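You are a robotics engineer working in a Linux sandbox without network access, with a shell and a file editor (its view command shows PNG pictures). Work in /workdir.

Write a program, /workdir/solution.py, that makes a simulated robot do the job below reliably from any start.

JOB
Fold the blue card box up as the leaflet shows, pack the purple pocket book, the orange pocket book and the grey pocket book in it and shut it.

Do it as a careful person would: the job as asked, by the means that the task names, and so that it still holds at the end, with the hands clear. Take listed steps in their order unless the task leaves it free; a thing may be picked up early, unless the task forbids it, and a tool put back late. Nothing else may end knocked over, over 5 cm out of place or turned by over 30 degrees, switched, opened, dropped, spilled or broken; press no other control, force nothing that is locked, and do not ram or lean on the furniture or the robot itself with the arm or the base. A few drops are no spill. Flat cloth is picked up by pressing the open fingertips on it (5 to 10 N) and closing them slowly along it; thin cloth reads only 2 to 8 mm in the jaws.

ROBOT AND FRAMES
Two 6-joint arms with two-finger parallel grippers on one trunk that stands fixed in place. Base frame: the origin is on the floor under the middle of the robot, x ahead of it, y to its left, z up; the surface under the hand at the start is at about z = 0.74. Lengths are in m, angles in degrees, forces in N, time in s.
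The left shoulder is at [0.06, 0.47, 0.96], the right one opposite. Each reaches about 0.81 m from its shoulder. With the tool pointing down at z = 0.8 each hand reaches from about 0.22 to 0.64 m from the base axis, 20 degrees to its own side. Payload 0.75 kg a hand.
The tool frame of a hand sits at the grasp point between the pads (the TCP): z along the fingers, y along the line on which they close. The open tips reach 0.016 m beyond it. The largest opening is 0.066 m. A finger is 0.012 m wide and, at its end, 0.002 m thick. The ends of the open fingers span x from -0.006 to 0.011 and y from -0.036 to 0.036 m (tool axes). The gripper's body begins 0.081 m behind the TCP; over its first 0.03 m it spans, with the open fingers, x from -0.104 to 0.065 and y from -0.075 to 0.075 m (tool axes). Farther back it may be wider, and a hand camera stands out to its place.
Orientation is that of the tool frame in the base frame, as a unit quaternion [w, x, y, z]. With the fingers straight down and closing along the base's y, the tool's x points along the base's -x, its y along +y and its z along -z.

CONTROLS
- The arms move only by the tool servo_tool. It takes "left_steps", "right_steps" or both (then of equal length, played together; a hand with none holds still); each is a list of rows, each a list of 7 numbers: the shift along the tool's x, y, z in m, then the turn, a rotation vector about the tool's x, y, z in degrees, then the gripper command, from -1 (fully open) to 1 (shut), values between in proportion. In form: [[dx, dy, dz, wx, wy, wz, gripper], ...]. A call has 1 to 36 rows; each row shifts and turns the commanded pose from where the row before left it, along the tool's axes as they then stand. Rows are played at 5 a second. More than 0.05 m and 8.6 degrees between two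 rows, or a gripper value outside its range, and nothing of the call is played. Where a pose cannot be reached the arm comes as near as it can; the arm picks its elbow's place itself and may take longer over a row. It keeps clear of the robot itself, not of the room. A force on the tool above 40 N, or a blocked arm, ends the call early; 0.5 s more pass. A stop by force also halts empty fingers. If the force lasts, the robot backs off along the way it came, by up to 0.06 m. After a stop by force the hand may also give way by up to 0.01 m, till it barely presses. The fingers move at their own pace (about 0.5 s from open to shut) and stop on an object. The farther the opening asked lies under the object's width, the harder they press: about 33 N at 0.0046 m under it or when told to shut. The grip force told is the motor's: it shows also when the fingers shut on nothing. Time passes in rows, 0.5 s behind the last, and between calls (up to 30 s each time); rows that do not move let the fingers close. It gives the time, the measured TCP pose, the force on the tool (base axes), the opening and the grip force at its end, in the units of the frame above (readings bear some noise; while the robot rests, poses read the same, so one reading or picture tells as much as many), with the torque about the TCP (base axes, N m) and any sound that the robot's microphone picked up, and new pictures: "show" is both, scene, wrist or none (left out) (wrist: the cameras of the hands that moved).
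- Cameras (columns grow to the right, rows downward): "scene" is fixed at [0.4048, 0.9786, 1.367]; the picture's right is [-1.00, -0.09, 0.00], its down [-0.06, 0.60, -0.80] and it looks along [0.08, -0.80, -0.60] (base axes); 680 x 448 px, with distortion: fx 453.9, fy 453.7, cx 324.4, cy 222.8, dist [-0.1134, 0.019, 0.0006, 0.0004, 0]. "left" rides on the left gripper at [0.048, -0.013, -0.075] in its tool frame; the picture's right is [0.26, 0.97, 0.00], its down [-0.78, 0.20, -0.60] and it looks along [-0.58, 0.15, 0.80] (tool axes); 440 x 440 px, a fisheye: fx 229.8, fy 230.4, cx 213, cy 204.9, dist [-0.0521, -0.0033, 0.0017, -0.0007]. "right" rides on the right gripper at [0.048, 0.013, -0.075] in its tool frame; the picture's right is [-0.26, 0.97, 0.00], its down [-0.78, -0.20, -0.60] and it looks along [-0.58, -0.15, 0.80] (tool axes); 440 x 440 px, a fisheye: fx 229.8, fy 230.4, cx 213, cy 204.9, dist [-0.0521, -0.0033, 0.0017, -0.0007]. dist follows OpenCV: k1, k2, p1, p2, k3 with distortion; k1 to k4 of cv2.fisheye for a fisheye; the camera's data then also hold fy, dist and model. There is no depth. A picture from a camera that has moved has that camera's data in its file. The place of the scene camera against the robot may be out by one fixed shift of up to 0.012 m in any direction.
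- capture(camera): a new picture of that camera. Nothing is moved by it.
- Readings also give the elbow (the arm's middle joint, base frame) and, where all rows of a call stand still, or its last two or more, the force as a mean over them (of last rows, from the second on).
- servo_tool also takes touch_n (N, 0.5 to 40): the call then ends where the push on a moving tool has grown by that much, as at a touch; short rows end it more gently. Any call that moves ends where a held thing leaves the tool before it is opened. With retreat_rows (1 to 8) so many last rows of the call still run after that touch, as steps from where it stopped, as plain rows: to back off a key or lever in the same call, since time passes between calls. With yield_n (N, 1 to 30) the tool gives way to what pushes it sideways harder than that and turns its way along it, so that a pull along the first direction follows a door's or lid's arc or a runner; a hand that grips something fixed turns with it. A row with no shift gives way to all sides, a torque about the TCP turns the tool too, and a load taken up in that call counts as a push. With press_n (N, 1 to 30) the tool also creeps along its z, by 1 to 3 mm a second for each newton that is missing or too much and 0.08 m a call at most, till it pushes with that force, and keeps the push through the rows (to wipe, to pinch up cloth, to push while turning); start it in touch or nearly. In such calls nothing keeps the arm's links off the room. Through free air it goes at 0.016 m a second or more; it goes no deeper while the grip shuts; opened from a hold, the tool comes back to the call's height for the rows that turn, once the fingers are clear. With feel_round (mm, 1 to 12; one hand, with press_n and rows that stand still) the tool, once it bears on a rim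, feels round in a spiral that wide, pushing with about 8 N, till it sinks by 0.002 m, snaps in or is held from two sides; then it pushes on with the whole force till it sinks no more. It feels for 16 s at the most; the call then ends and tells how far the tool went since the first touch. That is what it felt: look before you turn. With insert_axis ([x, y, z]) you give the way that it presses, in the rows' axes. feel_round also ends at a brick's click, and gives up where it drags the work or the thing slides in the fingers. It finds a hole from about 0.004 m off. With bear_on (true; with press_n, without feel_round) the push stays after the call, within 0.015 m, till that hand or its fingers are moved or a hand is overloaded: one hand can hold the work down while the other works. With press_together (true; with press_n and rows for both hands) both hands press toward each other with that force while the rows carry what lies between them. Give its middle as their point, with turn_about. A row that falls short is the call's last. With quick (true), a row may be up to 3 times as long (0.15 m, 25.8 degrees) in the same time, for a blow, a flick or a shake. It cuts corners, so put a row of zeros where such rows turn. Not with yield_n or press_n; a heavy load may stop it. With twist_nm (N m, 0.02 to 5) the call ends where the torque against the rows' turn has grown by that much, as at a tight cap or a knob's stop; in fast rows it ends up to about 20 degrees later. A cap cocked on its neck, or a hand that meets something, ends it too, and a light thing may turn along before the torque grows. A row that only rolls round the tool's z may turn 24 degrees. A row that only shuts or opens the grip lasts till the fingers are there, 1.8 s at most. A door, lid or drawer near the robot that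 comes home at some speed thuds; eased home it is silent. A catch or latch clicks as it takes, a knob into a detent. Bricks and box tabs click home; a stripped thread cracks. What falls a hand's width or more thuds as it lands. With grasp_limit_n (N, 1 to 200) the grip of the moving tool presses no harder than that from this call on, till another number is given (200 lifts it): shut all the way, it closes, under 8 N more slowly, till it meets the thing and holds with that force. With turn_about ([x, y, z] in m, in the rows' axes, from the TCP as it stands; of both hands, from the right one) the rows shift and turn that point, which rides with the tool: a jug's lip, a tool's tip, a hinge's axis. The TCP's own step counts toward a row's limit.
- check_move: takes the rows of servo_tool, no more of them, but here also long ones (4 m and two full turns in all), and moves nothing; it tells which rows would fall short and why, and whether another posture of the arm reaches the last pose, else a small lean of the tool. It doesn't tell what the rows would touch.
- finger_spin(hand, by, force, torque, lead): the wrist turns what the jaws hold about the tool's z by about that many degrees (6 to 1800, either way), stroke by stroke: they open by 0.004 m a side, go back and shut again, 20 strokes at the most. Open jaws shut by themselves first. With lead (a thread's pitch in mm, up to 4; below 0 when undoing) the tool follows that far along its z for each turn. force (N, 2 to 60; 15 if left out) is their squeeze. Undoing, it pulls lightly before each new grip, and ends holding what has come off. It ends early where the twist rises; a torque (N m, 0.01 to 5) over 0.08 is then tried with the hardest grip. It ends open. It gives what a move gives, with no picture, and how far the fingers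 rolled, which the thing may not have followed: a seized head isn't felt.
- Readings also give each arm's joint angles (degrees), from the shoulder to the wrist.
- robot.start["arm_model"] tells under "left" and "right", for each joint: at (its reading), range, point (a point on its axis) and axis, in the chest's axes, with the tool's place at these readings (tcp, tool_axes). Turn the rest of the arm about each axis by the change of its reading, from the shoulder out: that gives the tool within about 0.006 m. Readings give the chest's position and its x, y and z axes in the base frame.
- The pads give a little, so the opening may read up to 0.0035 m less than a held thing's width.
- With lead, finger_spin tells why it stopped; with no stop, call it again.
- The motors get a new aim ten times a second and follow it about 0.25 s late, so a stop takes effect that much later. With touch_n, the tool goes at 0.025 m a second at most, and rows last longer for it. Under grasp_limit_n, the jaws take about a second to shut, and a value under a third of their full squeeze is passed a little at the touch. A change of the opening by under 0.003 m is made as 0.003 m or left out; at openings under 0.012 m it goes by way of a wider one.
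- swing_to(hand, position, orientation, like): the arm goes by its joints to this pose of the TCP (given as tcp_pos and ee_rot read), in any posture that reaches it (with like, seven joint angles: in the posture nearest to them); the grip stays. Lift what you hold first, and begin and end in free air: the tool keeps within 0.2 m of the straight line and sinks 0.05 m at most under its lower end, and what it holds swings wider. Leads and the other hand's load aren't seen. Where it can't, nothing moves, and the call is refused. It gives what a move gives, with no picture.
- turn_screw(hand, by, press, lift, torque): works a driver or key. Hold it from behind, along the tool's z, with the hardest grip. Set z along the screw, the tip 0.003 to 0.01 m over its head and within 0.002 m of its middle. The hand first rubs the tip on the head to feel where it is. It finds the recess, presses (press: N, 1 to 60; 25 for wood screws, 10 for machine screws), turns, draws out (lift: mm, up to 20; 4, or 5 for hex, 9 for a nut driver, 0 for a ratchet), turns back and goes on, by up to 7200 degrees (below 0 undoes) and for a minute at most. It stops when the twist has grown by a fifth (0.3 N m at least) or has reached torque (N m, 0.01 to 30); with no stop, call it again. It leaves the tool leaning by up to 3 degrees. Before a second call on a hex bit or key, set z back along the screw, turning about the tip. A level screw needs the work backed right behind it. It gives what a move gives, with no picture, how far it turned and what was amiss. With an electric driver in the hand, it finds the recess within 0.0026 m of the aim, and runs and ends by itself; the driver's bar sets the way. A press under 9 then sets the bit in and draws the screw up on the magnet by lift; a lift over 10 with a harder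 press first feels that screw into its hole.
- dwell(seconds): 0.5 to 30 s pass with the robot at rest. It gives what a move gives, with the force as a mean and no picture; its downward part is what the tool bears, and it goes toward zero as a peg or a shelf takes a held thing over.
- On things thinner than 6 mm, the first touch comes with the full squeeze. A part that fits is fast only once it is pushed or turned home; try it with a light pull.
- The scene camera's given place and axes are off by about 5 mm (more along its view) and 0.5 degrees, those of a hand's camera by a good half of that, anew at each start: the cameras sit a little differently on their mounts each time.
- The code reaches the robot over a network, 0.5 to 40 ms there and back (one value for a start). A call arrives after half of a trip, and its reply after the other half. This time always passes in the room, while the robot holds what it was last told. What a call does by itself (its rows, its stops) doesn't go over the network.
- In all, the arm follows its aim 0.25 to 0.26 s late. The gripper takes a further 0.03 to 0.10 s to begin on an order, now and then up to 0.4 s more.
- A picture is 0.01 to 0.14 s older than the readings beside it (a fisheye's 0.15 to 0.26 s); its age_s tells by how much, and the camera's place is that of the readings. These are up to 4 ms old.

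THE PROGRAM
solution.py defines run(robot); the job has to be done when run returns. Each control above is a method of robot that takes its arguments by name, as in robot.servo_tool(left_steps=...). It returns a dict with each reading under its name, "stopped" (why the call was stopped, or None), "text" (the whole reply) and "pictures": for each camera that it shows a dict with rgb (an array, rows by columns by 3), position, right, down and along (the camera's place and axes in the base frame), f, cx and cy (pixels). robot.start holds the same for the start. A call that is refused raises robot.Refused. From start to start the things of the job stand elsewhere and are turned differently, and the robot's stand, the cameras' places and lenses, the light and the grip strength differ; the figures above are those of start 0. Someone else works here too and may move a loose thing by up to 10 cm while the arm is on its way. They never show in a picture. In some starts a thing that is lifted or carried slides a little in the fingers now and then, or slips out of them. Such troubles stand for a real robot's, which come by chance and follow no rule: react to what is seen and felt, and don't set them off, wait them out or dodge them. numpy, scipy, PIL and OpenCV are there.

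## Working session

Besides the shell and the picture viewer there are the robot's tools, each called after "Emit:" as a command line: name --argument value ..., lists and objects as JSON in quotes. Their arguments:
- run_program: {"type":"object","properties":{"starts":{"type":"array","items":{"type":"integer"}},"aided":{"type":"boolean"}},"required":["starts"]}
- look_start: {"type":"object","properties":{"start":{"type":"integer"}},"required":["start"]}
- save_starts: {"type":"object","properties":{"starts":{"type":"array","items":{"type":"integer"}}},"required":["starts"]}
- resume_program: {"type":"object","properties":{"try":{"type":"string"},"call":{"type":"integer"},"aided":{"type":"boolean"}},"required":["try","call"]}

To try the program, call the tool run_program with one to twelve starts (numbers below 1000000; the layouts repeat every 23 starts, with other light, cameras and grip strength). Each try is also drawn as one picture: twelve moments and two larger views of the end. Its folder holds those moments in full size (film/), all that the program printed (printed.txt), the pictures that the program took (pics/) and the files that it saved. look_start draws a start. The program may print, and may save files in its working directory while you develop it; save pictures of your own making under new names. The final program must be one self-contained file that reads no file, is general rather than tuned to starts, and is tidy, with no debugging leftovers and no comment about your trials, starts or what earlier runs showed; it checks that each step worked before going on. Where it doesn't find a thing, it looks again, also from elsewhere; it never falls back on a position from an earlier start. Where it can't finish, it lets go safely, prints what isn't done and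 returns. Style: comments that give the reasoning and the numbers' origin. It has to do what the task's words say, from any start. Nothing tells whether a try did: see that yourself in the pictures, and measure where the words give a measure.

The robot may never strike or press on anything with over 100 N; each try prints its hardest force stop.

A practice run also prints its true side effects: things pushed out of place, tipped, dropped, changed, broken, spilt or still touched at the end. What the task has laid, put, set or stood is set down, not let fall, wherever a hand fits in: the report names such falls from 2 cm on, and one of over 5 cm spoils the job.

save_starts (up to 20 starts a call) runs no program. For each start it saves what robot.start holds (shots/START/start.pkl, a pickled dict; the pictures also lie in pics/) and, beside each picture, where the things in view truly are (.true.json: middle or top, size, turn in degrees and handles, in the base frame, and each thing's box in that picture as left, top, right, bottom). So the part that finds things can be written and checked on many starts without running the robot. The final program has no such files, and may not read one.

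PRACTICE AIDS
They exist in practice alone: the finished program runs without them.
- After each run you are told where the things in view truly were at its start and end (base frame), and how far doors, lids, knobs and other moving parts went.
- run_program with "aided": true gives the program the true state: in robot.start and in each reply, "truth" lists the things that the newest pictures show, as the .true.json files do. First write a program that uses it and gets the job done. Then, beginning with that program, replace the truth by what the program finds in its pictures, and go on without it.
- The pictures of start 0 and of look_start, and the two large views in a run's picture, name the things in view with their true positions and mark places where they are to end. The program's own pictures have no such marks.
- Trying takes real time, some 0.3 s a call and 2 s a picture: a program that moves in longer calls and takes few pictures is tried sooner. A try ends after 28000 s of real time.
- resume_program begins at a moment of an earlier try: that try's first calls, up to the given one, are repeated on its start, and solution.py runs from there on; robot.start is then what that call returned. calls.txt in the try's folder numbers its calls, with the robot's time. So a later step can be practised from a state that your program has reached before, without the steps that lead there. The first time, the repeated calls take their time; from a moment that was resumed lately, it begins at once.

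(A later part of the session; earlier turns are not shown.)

Emit:
run_program --starts '[8,5]' --aided true

```text
start 8: the program ran to its end; ended at 103 s after 52 calls; force stops 0; side effects: none; picture: runs/095_start8/film.png
truly, at the start (base frame, m): blue card box middle [0.47, 0.047, 0.741], turned 66.0 degrees; purple pocket book middle [0.59, -0.184, 0.748], turned 111.0 degrees; blue card box inside top [0.469, 0.047, 0.743], turned 66.0 degrees; orange pocket book middle [0.402, -0.191, 0.748], turned 105.0 degrees; grey pocket book middle [0.325, -0.317, 0.748], turned 49.0 degrees; letter i block middle [0.28, -0.232, 0.752], turned -81.0 degrees; blue card box lid middle [0.314, 0.117, 0.741], turned to -0.0 degrees (shut 90.0, open 0.0); blue card box left lid wing middle [0.262, 0.009, 0.741], turned to 0.0 degrees (shut 90.0, open 0.0); blue card box lid flap middle [0.242, 0.149, 0.741], turned to 0.0 degrees (shut 90.0, open 0.0); letter r block middle [0.52, -0.383, 0.752], turned -89.0 degrees; blue card box back wall middle [0.39, 0.083, 0.741], turned to -0.0 degrees (shut 90.0, open 0.0); blue card box left back ear middle [0.337, -0.036, 0.741], turned to 0.0 degrees (shut 90.0, open 0.0); blue card box left front ear middle [0.499, -0.109, 0.741], turned to -0.0 degrees (shut 90.0, open 0.0); blue card box left side middle [0.417, -0.073, 0.741], turned to 0.0 degrees (shut 90.0, open 0.0); star block middle [0.59, -0.383, 0.752], turned -88.0 degrees; blue card box right lid wing middle [0.36, 0.227, 0.741], turned to 0.0 degrees (shut 90.0, open 0.0)
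truly, at the end (base frame, m): blue card box middle [0.47, 0.047, 0.741], turned 66.0 degrees; purple pocket book middle [0.59, -0.184, 0.748], turned 111.0 degrees; blue card box inside top [0.469, 0.047, 0.743], turned 66.0 degrees; orange pocket book middle [0.402, -0.191, 0.748], turned 105.0 degrees; grey pocket book middle [0.325, -0.317, 0.748], turned 49.0 degrees; blue card box back wall middle [0.39, 0.083, 0.741], turned to -0.0 degrees (shut 90.0, open 0.0); blue card box left side middle [0.417, -0.073, 0.741], turned to 0.0 degrees (shut 90.0, open 0.0); blue card box left back ear middle [0.337, -0.036, 0.741], turned to 0.0 degrees (shut 90.0, open 0.0); blue card box lid middle [0.314, 0.117, 0.741], turned to -0.0 degrees (shut 90.0, open 0.0); blue card box front wall middle [0.551, 0.011, 0.741], turned to -0.0 degrees (shut 90.0, open 0.0); blue card box right side middle [0.524, 0.166, 0.741], turned to 0.0 degrees (shut 90.0, open 0.0); blue card box right back ear middle [0.443, 0.202, 0.741], turned to 0.0 degrees (shut 90.0, open 0.0); blue card box wall top middle [0.576, -0.001, 0.741], turned to -0.0 degrees (shut 90.0, open 0.0); blue card box left lid wing middle [0.262, 0.009, 0.741], turned to 0.0 degrees (shut 90.0, open 0.0); blue card box left front ear middle [0.499, -0.109, 0.741], turned to -0.0 degrees (shut 90.0, open 0.0); blue card box inner wall middle [0.6, -0.012, 0.741], turned to -0.0 degrees (shut 90.0, open 0.0)
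truly, parts that move: blue card box lid turns from 90 (shut) to 0 (open) degrees: -0 at the start, -0 to -0 on the way, -0 at the end; blue card box left lid wing turns from 90 (shut) to 0 (open) degrees: 0 at the start, 0 to 0 on the way, 0 at the end; blue card box lid flap turns from 90 (shut) to 0 (open) degrees: 0 at the start, 0 to 0 on the way, 0 at the end; blue card box back wall turns from 90 (shut) to 0 (open) degrees: -0 at the start, -0 to -0 on the way, -0 at the end; blue card box left back ear turns from 90 (shut) to 0 (open) degrees: 0 at the start, 0 to 0 on the way, 0 at the end; blue card box left front ear turns from 90 (shut) to 0 (open) degrees: -0 at the start, -0 to -0 on the way, -0 at the end; blue card box left side turns from 90 (shut) to 0 (open) degrees: 0 at the start, 0 to 0 on the way, 0 at the end; blue card box right lid wing turns from 90 (shut) to 0 (open) degrees: 0 at the start, 0 to 0 on the way, 0 at the end
16 [474.48  51.99] 66.62965388533645

start 5: the program ran to its end; ended at 104 s after 52 calls; force stops 0; side effects: none; picture: runs/095_start5/film.png
truly, at the start (base frame, m): blue card box middle [0.381, 0.414, 0.741], turned -109.0 degrees; purple pocket book middle [0.481, 0.163, 0.748], turned -104.0 degrees; blue card box inside top [0.383, 0.413, 0.743], turned -109.0 degrees; orange pocket book middle [0.403, 0.043, 0.748], turned 153.0 degrees; grey pocket book middle [0.42, -0.129, 0.748], turned 119.0 degrees; letter i block middle [0.304, -0.028, 0.752], turned -76.0 degrees; blue card box right side middle [0.338, 0.29, 0.741], turned to 0.0 degrees (shut 90.0, open 0.0); blue card box right back ear middle [0.421, 0.262, 0.741], turned to 0.0 degrees (shut 90.0, open 0.0); blue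 card box back wall middle [0.464, 0.385, 0.741], turned to -0.0 degrees (shut 90.0, open 0.0); blue card box right front ear middle [0.253, 0.319, 0.741], turned to -0.0 degrees (shut 90.0, open 0.0); blue card box front wall middle [0.297, 0.442, 0.741], turned to -0.0 degrees (shut 90.0, open 0.0); blue card box wall top middle [0.272, 0.451, 0.741], turned to -0.0 degrees (shut 90.0, open 0.0); blue card box right lid wing middle [0.507, 0.244, 0.741], turned to 0.0 degrees (shut 90.0, open 0.0); blue card box lid middle [0.543, 0.358, 0.741], turned to -0.0 degrees (shut 90.0, open 0.0); blue card box inner wall middle [0.246, 0.46, 0.741], turned to -0.0 degrees (shut 90.0, open 0.0); blue card box left side middle [0.423, 0.537, 0.741], turned to 0.0 degrees (shut 90.0, open 0.0)
truly, at the end (base frame, m): blue card box middle [0.381, 0.414, 0.741], turned -109.0 degrees; purple pocket book middle [0.481, 0.163, 0.748], turned -104.0 degrees; blue card box inside top [0.383, 0.413, 0.743], turned -109.0 degrees; orange pocket book middle [0.403, 0.043, 0.748], turned 153.0 degrees; grey pocket book middle [0.42, -0.129, 0.748], turned 119.0 degrees; blue card box right side middle [0.338, 0.29, 0.741], turned to 0.0 degrees (shut 90.0, open 0.0); blue card box right back ear middle [0.421, 0.262, 0.741], turned to 0.0 degrees (shut 90.0, open 0.0); blue card box wall top middle [0.272, 0.451, 0.741], turned to -0.0 degrees (shut 90.0, open 0.0); blue card box right front ear middle [0.253, 0.319, 0.741], turned to -0.0 degrees (shut 90.0, open 0.0); blue card box inner wall middle [0.246, 0.46, 0.741], turned to -0.0 degrees (shut 90.0, open 0.0); blue card box front wall middle [0.297, 0.442, 0.741], turned to -0.0 degrees (shut 90.0, open 0.0); blue card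 box left front ear middle [0.338, 0.566, 0.741], turned to -0.0 degrees (shut 90.0, open 0.0); blue card box right lid wing middle [0.507, 0.244, 0.741], turned to 0.0 degrees (shut 90.0, open 0.0); blue card box left side middle [0.423, 0.537, 0.741], turned to 0.0 degrees (shut 90.0, open 0.0); blue card box back wall middle [0.464, 0.385, 0.741], turned to -0.0 degrees (shut 90.0, open 0.0); blue card box left back ear middle [0.506, 0.508, 0.741], turned to 0.0 degrees (shut 90.0, open 0.0)
truly, parts that move: blue card box right side turns from 90 (shut) to 0 (open) degrees: 0 at the start, 0 to 0 on the way, 0 at the end; blue card box right back ear turns from 90 (shut) to 0 (open) degrees: 0 at the start, 0 to 0 on the way, 0 at the end; blue card box back wall turns from 90 (shut) to 0 (open) degrees: -0 at the start, -0 to -0 on the way, -0 at the end; blue card box right front ear turns from 90 (shut) to 0 (open) degrees: -0 at the start, -0 to -0 on the way, -0 at the end; blue card box front wall turns from 90 (shut) to 0 (open) degrees: -0 at the start, -0 to -0 on the way, -0 at the end; blue card box wall top turns from 90 (shut) to 0 (open) degrees: -0 at the start, -0 to -0 on the way, -0 at the end; blue card box right lid wing turns from 90 (shut) to 0 (open) degrees: 0 at the start, 0 to 0 on the way, 0 at the end; blue card box lid turns from 90 (shut) to 0 (open) degrees: -0 at the start, -0 to -0 on the way, -0 at the end
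16 [381.5  412.94] -108.69156008529184
```

```bash
cd /workdir && python3 fin.py && cp solution.py v/final_b.py && md5sum solution.py && grep -n -i "trial\|start [0-9]\|earlier\|debug\|open(\|print(" solution.py
```

```text
2235 lines; (120, 0) (130, 0) (140, 0) (150, 0)
3f3501b1faa7e25ecc1b5d53ce747f8d  solution.py
2230:            print("Gave up: %s. Not done: %s." % (reason, ", ".join(what for what, _ in STEPS[n:])))
```

Emit:
run_program --starts '[72,80,82,83,84,85,86,87,88,89,90,91]'

```text
start 72: the program ran to its end; ended at 1965 s after 1187 calls; force stops 0; side effects: none; picture: runs/096_start72/film.png
truly, at the start (base frame, m): blue card box middle [0.443, 0.251, 0.741], turned -75.0 degrees; purple pocket book middle [0.375, 0.045, 0.748], turned 65.0 degrees; blue card box inside top [0.445, 0.251, 0.743], turned -75.0 degrees; orange pocket book middle [0.491, 0.015, 0.748], turned 159.0 degrees; grey pocket book middle [0.587, -0.202, 0.748], turned 128.0 degrees; blue card box left side middle [0.409, 0.377, 0.741], turned to 0.0 degrees (shut 90.0, open 0.0); blue card box left back ear middle [0.493, 0.4, 0.741], turned to 0.0 degrees (shut 90.0, open 0.0); blue card box back wall middle [0.528, 0.274, 0.741], turned to -0.0 degrees (shut 90.0, open 0.0); letter i block middle [0.343, -0.133, 0.752], turned -86.0 degrees; blue card box left front ear middle [0.322, 0.353, 0.741], turned to -0.0 degrees (shut 90.0, open 0.0); blue card box front wall middle [0.358, 0.227, 0.741], turned to -0.0 degrees (shut 90.0, open 0.0); blue card box wall top middle [0.332, 0.22, 0.741], turned to -0.0 degrees (shut 90.0, open 0.0); blue card box left lid wing middle [0.579, 0.412, 0.741], turned to 0.0 degrees (shut 90.0, open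 0.0); blue card box lid middle [0.608, 0.296, 0.741], turned to -0.0 degrees (shut 90.0, open 0.0); blue card box inner wall middle [0.306, 0.213, 0.741], turned to -0.0 degrees (shut 90.0, open 0.0); blue card box right side middle [0.478, 0.125, 0.741], turned to 0.0 degrees (shut 90.0, open 0.0)
truly, at the end (base frame, m): blue card box inside top [0.353, 0.21, 0.743], turned -77.0 degrees; blue card box left lid wing middle [0.333, 0.311, 0.769], turned to 88.6 degrees (shut 90.0, open 0.0); blue card box left side middle [0.327, 0.314, 0.766], turned to 90.1 degrees (shut 90.0, open 0.0); blue card box lid middle [0.358, 0.212, 0.787], turned to 95.0 degrees (shut 90.0, open 0.0); blue card box wall top middle [0.292, 0.196, 0.789], turned to 94.9 degrees (shut 90.0, open 0.0); blue card box lid flap middle [0.3, 0.198, 0.765], turned to 84.4 degrees (shut 90.0, open 0.0); blue card box inner wall middle [0.296, 0.197, 0.765], turned to 84.5 degrees (shut 90.0, open 0.0); blue card box front wall middle [0.289, 0.195, 0.766], turned to 89.4 degrees (shut 90.0, open 0.0); blue card box back wall middle [0.415, 0.225, 0.766], turned to 87.5 degrees (shut 90.0, open 0.0); letter r block middle [0.568, -0.304, 0.752], turned -94.0 degrees; iron type frame middle [0.614, -0.459, 0.75], turned -95.0 degrees; letter i block middle [0.343, -0.133, 0.752], turned -86.0 degrees
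truly, parts that move: blue card box left side turns from 90 (shut) to 0 (open) degrees: 0 at the start, -0.1 to 158.4 on the way, 90.1 at the end; blue card box left back ear turns from 90 (shut) to 0 (open) degrees: 0 at the start, -70.7 to 151.2 on the way, 89.4 at the end; blue card box back wall turns from 90 (shut) to 0 (open) degrees: -0 at the start, -0.6 to 90.5 on the way, 87.5 at the end; blue card box left front ear turns from 90 (shut) to 0 (open) degrees: -0 at the start, -70.7 to 151.2 on the way, 89.6 at the end; blue card box front wall turns from 90 (shut) to 0 (open) degrees: -0 at the start, -0.1 to 90.1 on the way, 89.4 at the end; blue card box wall top turns from 90 (shut) to 0 (open) degrees: -0 at the start, -0 to 145.7 on the way, 94.9 at the end; blue card box left lid wing turns from 90 (shut) to 0 (open) degrees: 0 at the start, 0 to 152.7 on the way, 88.6 at the end; blue card box lid turns from 90 (shut) to 0 (open) degrees: -0 at the start, -0.1 to 95 on the way, 95 at the end

start 80: the program ran to its end; ended at 2222 s after 1407 calls; force stops 1, the hardest at 40 N; side effects: book box front is still touched; picture: runs/096_start80/film.png
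truly, at the start (base frame, m): blue card box middle [0.353, 0.349, 0.741], turned -107.0 degrees; purple pocket book middle [0.349, 0.001, 0.748], turned -69.0 degrees; blue card box inside top [0.355, 0.348, 0.743], turned -107.0 degrees; orange pocket book middle [0.529, 0.073, 0.748], turned -164.0 degrees; grey pocket book middle [0.424, -0.194, 0.748], turned -90.0 degrees; blue card box back wall middle [0.438, 0.323, 0.741], turned to -0.0 degrees (shut 90.0, open 0.0); blue card box right side middle [0.316, 0.223, 0.741], turned to 0.0 degrees (shut 90.0, open 0.0); blue card box front wall middle [0.269, 0.374, 0.741], turned to -0.0 degrees (shut 90.0, open 0.0); blue card box right back ear middle [0.4, 0.199, 0.741], turned to 0.0 degrees (shut 90.0, open 0.0); blue card box wall top middle [0.242, 0.382, 0.741], turned to -0.0 degrees (shut 90.0, open 0.0); blue card box right front ear middle [0.23, 0.249, 0.741], turned to -0.0 degrees (shut 90.0, open 0.0); blue card box lid middle [0.517, 0.3, 0.741], turned to -0.0 degrees (shut 90.0, open 0.0); blue card box inner wall middle [0.217, 0.389, 0.741], turned to -0.0 degrees (shut 90.0, open 0.0); blue card box left side middle [0.391, 0.474, 0.741], turned to 0.0 degrees (shut 90.0, open 0.0); blue card box right lid wing middle [0.486, 0.184, 0.741], turned to 0.0 degrees (shut 90.0, open 0.0); blue card box left back ear middle [0.475, 0.449, 0.741], turned to 0.0 degrees (shut 90.0, open 0.0)
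truly, at the end (base frame, m): blue card box middle [0.3, 0.237, 0.741], turned -147.0 degrees; purple pocket book middle [0.354, 0.266, 0.751], turned -145.0 degrees; blue card box inside top [0.301, 0.236, 0.743], turned -147.0 degrees; orange pocket book middle [0.255, 0.196, 0.751], turned -147.0 degrees; grey pocket book middle [0.304, 0.232, 0.751], turned 34.0 degrees; blue card box wall top middle [0.268, 0.288, 0.789], turned to 93.4 degrees (shut 90.0, open 0.0); blue card box inner wall middle [0.27, 0.285, 0.766], turned to 85.7 degrees (shut 90.0, open 0.0); blue card box left side middle [0.39, 0.294, 0.766], turned to 91.4 degrees (shut 90.0, open 0.0); blue card box left back ear middle [0.4, 0.227, 0.765], turned to 87.7 degrees (shut 90.0, open 0.0); blue card box right side middle [0.211, 0.18, 0.766], turned to 90.5 degrees (shut 90.0, open 0.0); blue card box right back ear middle [0.267, 0.142, 0.765], turned to 86.9 degrees (shut 90.0, open 0.0); blue card box back wall middle [0.348, 0.163, 0.741], turned to 0.0 degrees (shut 90.0, open 0.0)
truly, parts that move: blue card box back wall turns from 90 (shut) to 0 (open) degrees: -0 at the start, -0.6 to 1.1 on the way, 0 at the end; blue card box right side turns from 90 (shut) to 0 (open) degrees: 0 at the start, 0 to 158.9 on the way, 90.5 at the end; blue card box front wall turns from 90 (shut) to 0 (open) degrees: -0 at the start, -0.1 to 90.5 on the way, 89.4 at the end; blue card box right back ear turns from 90 (shut) to 0 (open) degrees: 0 at the start, -72.4 to 150.7 on the way, 86.9 at the end; blue card box wall top turns from 90 (shut) to 0 (open) degrees: -0 at the start, -0 to 138.3 on the way, 93.4 at the end; blue card box right front ear turns from 90 (shut) to 0 (open) degrees: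 -0 at the start, -72.4 to 150.8 on the way, 89.6 at the end; blue card box lid turns from 90 (shut) to 0 (open) degrees: -0 at the start, -0.1 to 0.2 on the way, -0 at the end; blue card box inner wall turns from 90 (shut) to 0 (open) degrees: -0 at the start, -1.1 to 109.8 on the way, 85.7 at the end
Gave up: the left lid wing does not stay folded. Not done: fold the lid's wings and flap, shut the lid.

start 82: the program ran to its end; ended at 1671 s after 965 calls; force stops 0; side effects: none; picture: runs/096_start82/film.png
truly, at the start (base frame, m): blue card box middle [0.465, 0.32, 0.741], turned -75.0 degrees; purple pocket book middle [0.555, 0.058, 0.748], turned 29.0 degrees; blue card box inside top [0.466, 0.32, 0.743], turned -75.0 degrees; orange pocket book middle [0.42, 0.05, 0.748], turned 103.0 degrees; grey pocket book middle [0.446, -0.092, 0.748], turned 93.0 degrees; letter i block middle [0.272, -0.063, 0.752], turned -86.0 degrees; blue card box right front ear middle [0.411, 0.171, 0.741], turned to -0.0 degrees (shut 90.0, open 0.0); blue card box front wall middle [0.379, 0.298, 0.741], turned to -0.0 degrees (shut 90.0, open 0.0); blue card box wall top middle [0.353, 0.291, 0.741], turned to -0.0 degrees (shut 90.0, open 0.0); blue card box inner wall middle [0.327, 0.284, 0.741], turned to -0.0 degrees (shut 90.0, open 0.0); letter r block middle [0.499, -0.231, 0.752], turned -94.0 degrees; blue card box left front ear middle [0.344, 0.423, 0.741], turned to -0.0 degrees (shut 90.0, open 0.0); blue card box left side middle [0.431, 0.446, 0.741], turned to 0.0 degrees (shut 90.0, open 0.0); blue card box right side middle [0.498, 0.194, 0.741], turned to 0.0 degrees (shut 90.0, open 0.0); blue card box back wall middle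 [0.55, 0.342, 0.741], turned to -0.0 degrees (shut 90.0, open 0.0); blue card box left back ear middle [0.516, 0.469, 0.741], turned to 0.0 degrees (shut 90.0, open 0.0)
truly, at the end (base frame, m): blue card box inside top [0.352, 0.218, 0.743], turned -78.0 degrees; blue card box left lid wing middle [0.334, 0.318, 0.772], turned to 91.1 degrees (shut 90.0, open 0.0); blue card box left side middle [0.329, 0.321, 0.766], turned to 90.4 degrees (shut 90.0, open 0.0); blue card box lid middle [0.357, 0.219, 0.789], turned to 92.7 degrees (shut 90.0, open 0.0); blue card box wall top middle [0.29, 0.205, 0.789], turned to 93.9 degrees (shut 90.0, open 0.0); blue card box lid flap middle [0.298, 0.207, 0.77], turned to 86.7 degrees (shut 90.0, open 0.0); blue card box inner wall middle [0.294, 0.206, 0.765], turned to 85.4 degrees (shut 90.0, open 0.0); blue card box front wall middle [0.287, 0.204, 0.766], turned to 89.4 degrees (shut 90.0, open 0.0); blue card box back wall middle [0.414, 0.23, 0.766], turned to 87.4 degrees (shut 90.0, open 0.0); iron type frame middle [0.546, -0.386, 0.75], turned -95.0 degrees; letter r block middle [0.499, -0.231, 0.752], turned -94.0 degrees
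truly, parts that move: blue card box right front ear turns from 90 (shut) to 0 (open) degrees: -0 at the start, -71.1 to 152 on the way, 89.6 at the end; blue card box front wall turns from 90 (shut) to 0 (open) degrees: -0 at the start, -0.1 to 90.6 on the way, 89.4 at the end; blue card box wall top turns from 90 (shut) to 0 (open) degrees: -0 at the start, -0 to 141 on the way, 93.9 at the end; blue card box inner wall turns from 90 (shut) to 0 (open) degrees: -0 at the start, -1.1 to 110.2 on the way, 85.4 at the end; blue card box left front ear turns from 90 (shut) to 0 (open) degrees: -0 at the start, -59.8 to 149.9 on the way, 89.6 at the end; blue card box left side turns from 90 (shut) to 0 (open) degrees: 0 at the start, 0 to 155.1 on the way, 90.4 at the end; blue card box right side turns from 90 (shut) to 0 (open) degrees: 0 at the start, 0 to 158.6 on the way, 90.5 at the end; blue card box back wall turns from 90 (shut) to 0 (open) degrees: -0 at the start, -0.7 to 90.5 on the way, 87.4 at the end

start 83: the program ran to its end; ended at 1229 s after 724 calls; force stops 0; side effects: none; picture: runs/096_start83/film.png
truly, at the start (base frame, m): blue card box middle [0.425, 0.301, 0.741], turned 73.0 degrees; purple pocket book middle [0.338, 0.038, 0.748], turned 99.0 degrees; blue card box inside top [0.424, 0.301, 0.743], turned 73.0 degrees; orange pocket book middle [0.564, -0.091, 0.748], turned -144.0 degrees; grey pocket book middle [0.414, -0.266, 0.748], turned 4.0 degrees; blue card box front wall middle [0.51, 0.276, 0.741], turned to -0.0 degrees (shut 90.0, open 0.0); blue card box back wall middle [0.341, 0.326, 0.741], turned to -0.0 degrees (shut 90.0, open 0.0); blue card box wall top middle [0.536, 0.268, 0.741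], turned to -0.0 degrees (shut 90.0, open 0.0); blue card box right side middle [0.462, 0.426, 0.741], turned to 0.0 degrees (shut 90.0, open 0.0); blue card box left side middle [0.388, 0.176, 0.741], turned to 0.0 degrees (shut 90.0, open 0.0); blue card box inner wall middle [0.562, 0.26, 0.741], turned to -0.0 degrees (shut 90.0, open 0.0); blue card box right back ear middle [0.378, 0.451, 0.741], turned to 0.0 degrees (shut 90.0, open 0.0); blue card box right front ear middle [0.549, 0.4, 0.741], turned to -0.0 degrees (shut 90.0, open 0.0); blue card box left back ear middle [0.304, 0.201, 0.741], turned to 0.0 degrees (shut 90.0, open 0.0); blue card box left front ear middle [0.474, 0.15, 0.741], turned to -0.0 degrees (shut 90.0, open 0.0); blue card box lid middle [0.261, 0.35, 0.741], turned to -0.0 degrees (shut 90.0, open 0.0)
truly, at the end (base frame, m): blue card box middle [0.365, 0.252, 0.741], turned -97.0 degrees; purple pocket book middle [0.38, 0.305, 0.751], turned 84.0 degrees; blue card box inside top [0.367, 0.252, 0.743], turned -97.0 degrees; orange pocket book middle [0.57, -0.087, 0.748], turned -144.0 degrees; grey pocket book middle [0.414, -0.266, 0.748], turned 4.0 degrees; blue card box left side middle [0.378, 0.358, 0.766], turned to 90.3 degrees (shut 90.0, open 0.0); blue card box wall top middle [0.305, 0.259, 0.789], turned to 91.8 degrees (shut 90.0, open 0.0); blue card box front wall middle [0.301, 0.26, 0.766], turned to 89.4 degrees (shut 90.0, open 0.0); blue card box inner wall middle [0.308, 0.259, 0.766], turned to 87.3 degrees (shut 90.0, open 0.0); blue card box left back ear middle [0.436, 0.324, 0.765], turned to 87.4 degrees (shut 90.0, open 0.0); blue card box back wall middle [0.453, 0.242, 0.741], turned to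 -0.0 degrees (shut 90.0, open 0.0); blue card box left lid wing middle [0.552, 0.35, 0.742], turned to 0.2 degrees (shut 90.0, open 0.0); blue card box right side middle [0.353, 0.147, 0.766], turned to 91.5 degrees (shut 90.0, open 0.0); blue card box right back ear middle [0.417, 0.166, 0.765], turned to 88.3 degrees (shut 90.0, open 0.0)
truly, parts that move: blue card box front wall turns from 90 (shut) to 0 (open) degrees: -0 at the start, -0.1 to 90.5 on the way, 89.4 at the end; blue card box back wall turns from 90 (shut) to 0 (open) degrees: -0 at the start, -0.9 to 1.9 on the way, -0 at the end; blue card box wall top turns from 90 (shut) to 0 (open) degrees: -0 at the start, -0 to 138.2 on the way, 91.8 at the end; blue card box right side turns from 90 (shut) to 0 (open) degrees: 0 at the start, 0 to 155.4 on the way, 91.5 at the end; blue card box left side turns from 90 (shut) to 0 (open) degrees: 0 at the start, 0 to 159 on the way, 90.3 at the end; blue card box inner wall turns from 90 (shut) to 0 (open) degrees: -0 at the start, -1.2 to 109.5 on the way, 87.3 at the end; blue card box right back ear turns from 90 (shut) to 0 (open) degrees: 0 at the start, -59.4 to 152.5 on the way, 88.3 at the end; blue card box right front ear turns from 90 (shut) to 0 (open) degrees: -0 at the start, -59.5 to 150.7 on the way, 89.6 at the end
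Gave up: a book lies out of reach. Not done: pack the books, fold the lid's wings and flap, shut the lid.

start 84: the program ran to its end; ended at 1875 s after 1081 calls; force stops 0; side effects: none; picture: runs/096_start84/film.png
truly, at the start (base frame, m): blue card box middle [0.377, 0.317, 0.741], turned -68.0 degrees; purple pocket book middle [0.536, -0.058, 0.748], turned -52.0 degrees; blue card box inside top [0.378, 0.318, 0.743], turned -68.0 degrees; orange pocket book middle [0.344, -0.131, 0.748], turned -32.0 degrees; grey pocket book middle [0.377, 0.072, 0.748], turned -61.0 degrees; blue card box right side middle [0.425, 0.196, 0.741], turned to 0.0 degrees (shut 90.0, open 0.0); blue card box front wall middle [0.295, 0.284, 0.741], turned to -0.0 degrees (shut 90.0, open 0.0); blue card box right front ear middle [0.342, 0.163, 0.741], turned to -0.0 degrees (shut 90.0, open 0.0); blue card box right back ear middle [0.507, 0.228, 0.741], turned to 0.0 degrees (shut 90.0, open 0.0); blue card box back wall middle [0.459, 0.35, 0.741], turned to -0.0 degrees (shut 90.0, open 0.0); blue card box wall top middle [0.269, 0.274, 0.741], turned to -0.0 degrees (shut 90.0, open 0.0); letter i block middle [0.295, -0.025, 0.752], turned -82.0 degrees; blue card box inner wall middle [0.244, 0.264, 0.741], turned to -0.0 degrees (shut 90.0, open 0.0); blue card box right lid wing middle [0.583, 0.27, 0.741], turned to 0.0 degrees (shut 90.0, open 0.0); blue card box lid middle [0.536, 0.381, 0.741], turned to -0.0 degrees (shut 90.0, open 0.0); blue card box left side middle [0.328, 0.439, 0.741], turned to 0.0 degrees (shut 90.0, open 0.0)
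truly, at the end (base frame, m): blue card box inside top [0.34, 0.227, 0.743], turned -77.0 degrees; blue card box left lid wing middle [0.319, 0.326, 0.771], turned to 91.1 degrees (shut 90.0, open 0.0); blue card box left side middle [0.314, 0.33, 0.766], turned to 90.4 degrees (shut 90.0, open 0.0); blue card box lid middle [0.345, 0.228, 0.789], turned to 93.0 degrees (shut 90.0, open 0.0); blue card box wall top middle [0.279, 0.212, 0.789], turned to 93.8 degrees (shut 90.0, open 0.0); blue card box lid flap middle [0.287, 0.214, 0.769], turned to 86.5 degrees (shut 90.0, open 0.0); blue card box inner wall middle [0.282, 0.213, 0.766], turned to 85.4 degrees (shut 90.0, open 0.0); blue card box back wall middle [0.402, 0.241, 0.766], turned to 87.4 degrees (shut 90.0, open 0.0); blue card box front wall middle [0.275, 0.212, 0.766], turned to 89.4 degrees (shut 90.0, open 0.0); iron type frame middle [0.592, -0.328, 0.75], turned -91.0 degrees; blue card box right side middle [0.362, 0.123, 0.766], turned to 90.4 degrees (shut 90.0, open 0.0)
truly, parts that move: blue card box right side turns from 90 (shut) to 0 (open) degrees: 0 at the start, 0 to 158.7 on the way, 90.4 at the end; blue card box front wall turns from 90 (shut) to 0 (open) degrees: -0 at the start, -0.1 to 90.5 on the way, 89.4 at the end; blue card box right front ear turns from 90 (shut) to 0 (open) degrees: -0 at the start, -71.4 to 151.3 on the way, 89.6 at the end; blue card box right back ear turns from 90 (shut) to 0 (open) degrees: 0 at the start, -71.4 to 153.3 on the way, 89.4 at the end; blue card box back wall turns from 90 (shut) to 0 (open) degrees: -0 at the start, -0.7 to 90.5 on the way, 87.4 at the end; blue card box wall top turns from 90 (shut) to 0 (open) degrees: -0 at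 the start, -0 to 138 on the way, 93.8 at the end; blue card box inner wall turns from 90 (shut) to 0 (open) degrees: -0 at the start, -1 to 110.1 on the way, 85.4 at the end; blue card box right lid wing turns from 90 (shut) to 0 (open) degrees: 0 at the start, 0 to 152.7 on the way, 88.1 at the end

start 85: the program ran to its end; ended at 1594 s after 957 calls; force stops 0; side effects: none; picture: runs/096_start85/film.png
truly, at the start (base frame, m): blue card box middle [0.428, 0.298, 0.741], turned -71.0 degrees; purple pocket book middle [0.341, 0.031, 0.748], turned 13.0 degrees; blue card box inside top [0.43, 0.299, 0.743], turned -71.0 degrees; orange pocket book middle [0.505, 0.063, 0.748], turned -110.0 degrees; grey pocket book middle [0.333, -0.239, 0.748], turned -87.0 degrees; blue card box back wall middle [0.512, 0.326, 0.741], turned to -0.0 degrees (shut 90.0, open 0.0); blue card box front wall middle [0.344, 0.27, 0.741], turned to -0.0 degrees (shut 90.0, open 0.0); blue card box left side middle [0.386, 0.422, 0.741], turned to 0.0 degrees (shut 90.0, open 0.0); blue card box wall top middle [0.318, 0.262, 0.741], turned to -0.0 degrees (shut 90.0, open 0.0); blue card box left back ear middle [0.47, 0.45, 0.741], turned to 0.0 degrees (shut 90.0, open 0.0); blue card box left front ear middle [0.301, 0.393, 0.741], turned to -0.0 degrees (shut 90.0, open 0.0); blue card box right side middle [0.47, 0.174, 0.741], turned to 0.0 degrees (shut 90.0, open 0.0); blue card box inner wall middle [0.293, 0.253, 0.741], turned to -0.0 degrees (shut 90.0, open 0.0); blue card box lid middle [0.59, 0.353, 0.741], turned to -0.0 degrees (shut 90.0, open 0.0); blue card box right back ear middle [0.553, 0.202, 0.741], turned to 0.0 degrees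 (shut 90.0, open 0.0); blue card box right front ear middle [0.384, 0.146, 0.741], turned to -0.0 degrees (shut 90.0, open 0.0)
truly, at the end (base frame, m): blue card box inside top [0.335, 0.248, 0.743], turned -78.0 degrees; blue card box left lid wing middle [0.315, 0.349, 0.77], turned to 87.9 degrees (shut 90.0, open 0.0); blue card box left side middle [0.31, 0.352, 0.766], turned to 90.1 degrees (shut 90.0, open 0.0); blue card box lid middle [0.34, 0.25, 0.788], turned to 93.8 degrees (shut 90.0, open 0.0); blue card box wall top middle [0.273, 0.235, 0.789], turned to 94.8 degrees (shut 90.0, open 0.0); blue card box lid flap middle [0.281, 0.237, 0.767], turned to 85.6 degrees (shut 90.0, open 0.0); blue card box inner wall middle [0.277, 0.236, 0.765], turned to 84.5 degrees (shut 90.0, open 0.0); blue card box front wall middle [0.27, 0.234, 0.766], turned to 89.4 degrees (shut 90.0, open 0.0); blue card box back wall middle [0.397, 0.262, 0.766], turned to 87.4 degrees (shut 90.0, open 0.0); iron type frame middle [0.574, -0.365, 0.75], turned -91.0 degrees; blue card box right side middle [0.356, 0.145, 0.766], turned to 90.9 degrees (shut 90.0, open 0.0)
truly, parts that move: blue card box back wall turns from 90 (shut) to 0 (open) degrees: -0 at the start, -0.7 to 90.5 on the way, 87.4 at the end; blue card box front wall turns from 90 (shut) to 0 (open) degrees: -0 at the start, -0.1 to 90.2 on the way, 89.4 at the end; blue card box left side turns from 90 (shut) to 0 (open) degrees: 0 at the start, 0 to 157.2 on the way, 90.1 at the end; blue card box wall top turns from 90 (shut) to 0 (open) degrees: -0 at the start, -0 to 137.8 on the way, 94.8 at the end; blue card box left back ear turns from 90 (shut) to 0 (open) degrees: 0 at the start,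 -66.7 to 149.2 on the way, 89.4 at the end; blue card box left front ear turns from 90 (shut) to 0 (open) degrees: -0 at the start, -66.7 to 149.4 on the way, 89.6 at the end; blue card box right side turns from 90 (shut) to 0 (open) degrees: 0 at the start, 0 to 157.6 on the way, 90.9 at the end; blue card box inner wall turns from 90 (shut) to 0 (open) degrees: -0 at the start, -1.1 to 108.8 on the way, 84.5 at the end

start 86: the program ran to its end; ended at 1901 s after 1102 calls; force stops 0; side effects: none; picture: runs/096_start86/film.png
truly, at the start (base frame, m): blue card box middle [0.417, 0.372, 0.741], turned -91.0 degrees; purple pocket book middle [0.361, 0.101, 0.748], turned -139.0 degrees; blue card box inside top [0.418, 0.372, 0.743], turned -91.0 degrees; orange pocket book middle [0.441, -0.141, 0.748], turned -100.0 degrees; grey pocket book middle [0.461, 0.009, 0.748], turned -170.0 degrees; letter i block middle [0.307, -0.075, 0.752], turned -76.0 degrees; blue card box front wall middle [0.328, 0.374, 0.741], turned to -0.0 degrees (shut 90.0, open 0.0); blue card box wall top middle [0.301, 0.374, 0.741], turned to -0.0 degrees (shut 90.0, open 0.0); blue card box inner wall middle [0.274, 0.374, 0.741], turned to -0.0 degrees (shut 90.0, open 0.0); blue card box left front ear middle [0.329, 0.504, 0.741], turned to -0.0 degrees (shut 90.0, open 0.0); blue card box left side middle [0.419, 0.503, 0.741], turned to 0.0 degrees (shut 90.0, open 0.0); blue card box right front ear middle [0.325, 0.243, 0.741], turned to -0.0 degrees (shut 90.0, open 0.0); blue card box back wall middle [0.505, 0.371, 0.741], turned to -0.0 degrees (shut 90.0, open 0.0); blue card box right side middle [0.415, 0.241, 0.741], turned to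 0.0 degrees (shut 90.0, open 0.0); blue card box left back ear middle [0.506, 0.501, 0.741], turned to 0.0 degrees (shut 90.0, open 0.0); blue card box right back ear middle [0.502, 0.24, 0.741], turned to 0.0 degrees (shut 90.0, open 0.0)
truly, at the end (base frame, m): blue card box inside top [0.343, 0.216, 0.743], turned -78.0 degrees; blue card box left lid wing middle [0.325, 0.317, 0.77], turned to 87.8 degrees (shut 90.0, open 0.0); blue card box left side middle [0.319, 0.32, 0.766], turned to 89.8 degrees (shut 90.0, open 0.0); blue card box lid middle [0.348, 0.217, 0.788], turned to 94.1 degrees (shut 90.0, open 0.0); blue card box wall top middle [0.281, 0.203, 0.789], turned to 94.9 degrees (shut 90.0, open 0.0); blue card box lid flap middle [0.289, 0.205, 0.767], turned to 85.6 degrees (shut 90.0, open 0.0); blue card box inner wall middle [0.285, 0.204, 0.765], turned to 84.3 degrees (shut 90.0, open 0.0); blue card box front wall middle [0.278, 0.202, 0.766], turned to 89.4 degrees (shut 90.0, open 0.0); blue card box back wall middle [0.405, 0.229, 0.766], turned to 87.5 degrees (shut 90.0, open 0.0)
truly, parts that move: blue card box front wall turns from 90 (shut) to 0 (open) degrees: -0 at the start, -0.1 to 90.5 on the way, 89.4 at the end; blue card box wall top turns from 90 (shut) to 0 (open) degrees: -0 at the start, -0 to 141 on the way, 94.9 at the end; blue card box inner wall turns from 90 (shut) to 0 (open) degrees: -0 at the start, -1.1 to 110 on the way, 84.3 at the end; blue card box left front ear turns from 90 (shut) to 0 (open) degrees: -0 at the start, -53.9 to 150.7 on the way, 89.6 at the end; blue card box left side turns from 90 (shut) to 0 (open) degrees: 0 at the start, 0 to 153.5 on the way, 89.8 at the end; blue card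 box right front ear turns from 90 (shut) to 0 (open) degrees: -0 at the start, -35.3 to 151.2 on the way, 89.6 at the end; blue card box back wall turns from 90 (shut) to 0 (open) degrees: -0 at the start, -0.6 to 90.5 on the way, 87.5 at the end; blue card box right side turns from 90 (shut) to 0 (open) degrees: 0 at the start, 0 to 150.5 on the way, 91.2 at the end

start 87: the program ran to its end; ended at 1958 s after 1185 calls; force stops 0; side effects: none; picture: runs/096_start87/film.png
truly, at the start (base frame, m): blue card box middle [0.409, 0.296, 0.741], turned -115.0 degrees; purple pocket book middle [0.482, 0.013, 0.748], turned 72.0 degrees; blue card box inside top [0.41, 0.295, 0.743], turned -115.0 degrees; orange pocket book middle [0.461, -0.087, 0.748], turned -134.0 degrees; grey pocket book middle [0.306, -0.133, 0.748], turned -102.0 degrees; blue card box left side middle [0.464, 0.414, 0.741], turned to 0.0 degrees (shut 90.0, open 0.0); blue card box left front ear middle [0.383, 0.452, 0.741], turned to -0.0 degrees (shut 90.0, open 0.0); blue card box left back ear middle [0.544, 0.376, 0.741], turned to 0.0 degrees (shut 90.0, open 0.0); blue card box front wall middle [0.329, 0.333, 0.741], turned to -0.0 degrees (shut 90.0, open 0.0); blue card box back wall middle [0.489, 0.258, 0.741], turned to -0.0 degrees (shut 90.0, open 0.0); blue card box wall top middle [0.304, 0.345, 0.741], turned to -0.0 degrees (shut 90.0, open 0.0); blue card box inner wall middle [0.28, 0.356, 0.741], turned to -0.0 degrees (shut 90.0, open 0.0); blue card box left lid wing middle [0.617, 0.33, 0.741], turned to 0.0 degrees (shut 90.0, open 0.0); blue card box lid middle [0.564, 0.223, 0.741], turned to -0.0 degrees (shut 90.0, open 0.0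); letter i block middle [0.272, -0.043, 0.752], turned -84.0 degrees; blue card box right side middle [0.353, 0.177, 0.741], turned to 0.0 degrees (shut 90.0, open 0.0)
truly, at the end (base frame, m): blue card box inside top [0.336, 0.231, 0.743], turned -77.0 degrees; blue card box left lid wing middle [0.316, 0.331, 0.77], turned to 90.9 degrees (shut 90.0, open 0.0); blue card box left side middle [0.311, 0.334, 0.766], turned to 91.0 degrees (shut 90.0, open 0.0); blue card box lid middle [0.341, 0.232, 0.788], turned to 93.9 degrees (shut 90.0, open 0.0); blue card box wall top middle [0.275, 0.217, 0.789], turned to 94.9 degrees (shut 90.0, open 0.0); blue card box lid flap middle [0.283, 0.219, 0.767], turned to 85.8 degrees (shut 90.0, open 0.0); blue card box inner wall middle [0.279, 0.218, 0.765], turned to 84.2 degrees (shut 90.0, open 0.0); blue card box front wall middle [0.272, 0.216, 0.766], turned to 89.4 degrees (shut 90.0, open 0.0); blue card box back wall middle [0.398, 0.245, 0.766], turned to 87.4 degrees (shut 90.0, open 0.0); iron type frame middle [0.555, -0.359, 0.75], turned -93.0 degrees; letter r block middle [0.503, -0.206, 0.752], turned -92.0 degrees; blue card box right side middle [0.358, 0.127, 0.766], turned to 91.2 degrees (shut 90.0, open 0.0)
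truly, parts that move: blue card box left side turns from 90 (shut) to 0 (open) degrees: 0 at the start, 0 to 156.4 on the way, 91 at the end; blue card box left front ear turns from 90 (shut) to 0 (open) degrees: -0 at the start, -63.8 to 149.6 on the way, 89.6 at the end; blue card box left back ear turns from 90 (shut) to 0 (open) degrees: 0 at the start, -63.8 to 150.6 on the way, 89.5 at the end; blue card box front wall turns from 90 (shut) to 0 (open) degrees: -0 at the start, -0.1 to 90.5 on the way, 89.4 at the end; blue card box back wall turns from 90 (shut) to 0 (open) degrees: -0 at the start, -0.9 to 90.5 on the way, 87.4 at the end; blue card box wall top turns from 90 (shut) to 0 (open) degrees: -0 at the start, -0 to 148.8 on the way, 94.9 at the end; blue card box inner wall turns from 90 (shut) to 0 (open) degrees: -0 at the start, -1.2 to 110.4 on the way, 84.2 at the end; blue card box left lid wing turns from 90 (shut) to 0 (open) degrees: 0 at the start, 0 to 156.3 on the way, 90.9 at the end

start 88: the program ran to its end; ended at 2318 s after 1380 calls; force stops 0; side effects: none; picture: runs/096_start88/film.png
truly, at the start (base frame, m): blue card box middle [0.387, 0.118, 0.741], turned -48.0 degrees; purple pocket book middle [0.559, -0.207, 0.748], turned -47.0 degrees; blue card box inside top [0.389, 0.119, 0.743], turned -48.0 degrees; orange pocket book middle [0.555, -0.081, 0.748], turned -122.0 degrees; grey pocket book middle [0.438, -0.147, 0.748], turned -170.0 degrees; blue card box front wall middle [0.322, 0.059, 0.741], turned to -0.0 degrees (shut 90.0, open 0.0); blue card box wall top middle [0.301, 0.041, 0.741], turned to -0.0 degrees (shut 90.0, open 0.0); blue card box inner wall middle [0.281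, 0.023, 0.741], turned to -0.0 degrees (shut 90.0, open 0.0); blue card box left front ear middle [0.233, 0.155, 0.741], turned to -0.0 degrees (shut 90.0, open 0.0); blue card box left side middle [0.3, 0.215, 0.741], turned to 0.0 degrees (shut 90.0, open 0.0); blue card box back wall middle [0.453, 0.177, 0.741], turned to -0.0 degrees (shut 90.0, open 0.0); blue card box right front ear middle [0.407, -0.039, 0.741], turned to -0.0 degrees (shut 90.0, open 0.0); blue card box right side middle [0.475, 0.021, 0.741], turned to 0.0 degrees (shut 90.0, open 0.0); blue card box left back ear middle [0.365, 0.274, 0.741], turned to 0.0 degrees (shut 90.0, open 0.0); letter i block middle [0.324, -0.253, 0.752], turned -74.0 degrees; blue card box right back ear middle [0.54, 0.08, 0.741], turned to 0.0 degrees (shut 90.0, open 0.0)
truly, at the end (base frame, m): blue card box middle [0.356, 0.219, 0.742], turned -78.0 degrees; blue card box inside top [0.357, 0.22, 0.743], turned -78.0 degrees; blue card box left lid wing middle [0.339, 0.319, 0.771], turned to 93.1 degrees (shut 90.0, open 0.0); blue card box left side middle [0.333, 0.323, 0.766], turned to 90.8 degrees (shut 90.0, open 0.0); letter i block middle [0.324, -0.253, 0.752], turned -74.0 degrees; blue card box lid middle [0.363, 0.221, 0.788], turned to 93.7 degrees (shut 90.0, open 0.0); blue card box wall top middle [0.296, 0.207, 0.789], turned to 94.9 degrees (shut 90.0, open 0.0); blue card box lid flap middle [0.304, 0.208, 0.767], turned to 85.5 degrees (shut 90.0, open 0.0); blue card box inner wall middle [0.3, 0.207, 0.765], turned to 84.6 degrees (shut 90.0, open 0.0); blue card box front wall middle [0.293, 0.206, 0.766], turned to 89.4 degrees (shut 90.0, open 0.0); blue card box back wall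 middle [0.419, 0.233, 0.766], turned to 87.5 degrees (shut 90.0, open 0.0); letter r block middle [0.58, -0.374, 0.752], turned -82.0 degrees
truly, parts that move: blue card box front wall turns from 90 (shut) to 0 (open) degrees: -0 at the start, -0.1 to 91.1 on the way, 89.4 at the end; blue card box wall top turns from 90 (shut) to 0 (open) degrees: -0 at the start, -0 to 141.4 on the way, 94.9 at the end; blue card box inner wall turns from 90 (shut) to 0 (open) degrees: -0 at the start, -1.4 to 108.2 on the way, 84.6 at the end; blue card box left front ear turns from 90 (shut) to 0 (open) degrees: -0 at the start, -64.8 to 149.7 on the way, 89.6 at the end; blue card box left side turns from 90 (shut) to 0 (open) degrees: 0 at the start, 0 to 156.6 on the way, 90.8 at the end; blue card box back wall turns from 90 (shut) to 0 (open) degrees: -0 at the start, -0.7 to 90.5 on the way, 87.5 at the end; blue card box right front ear turns from 90 (shut) to 0 (open) degrees: -0 at the start, -36.5 to 151.5 on the way, 89.6 at the end; blue card box right side turns from 90 (shut) to 0 (open) degrees: 0 at the start, 0 to 150.8 on the way, 89.8 at the end

start 89: the program ran to its end; ended at 1654 s after 982 calls; force stops 0; side effects: none; picture: runs/096_start89/film.png
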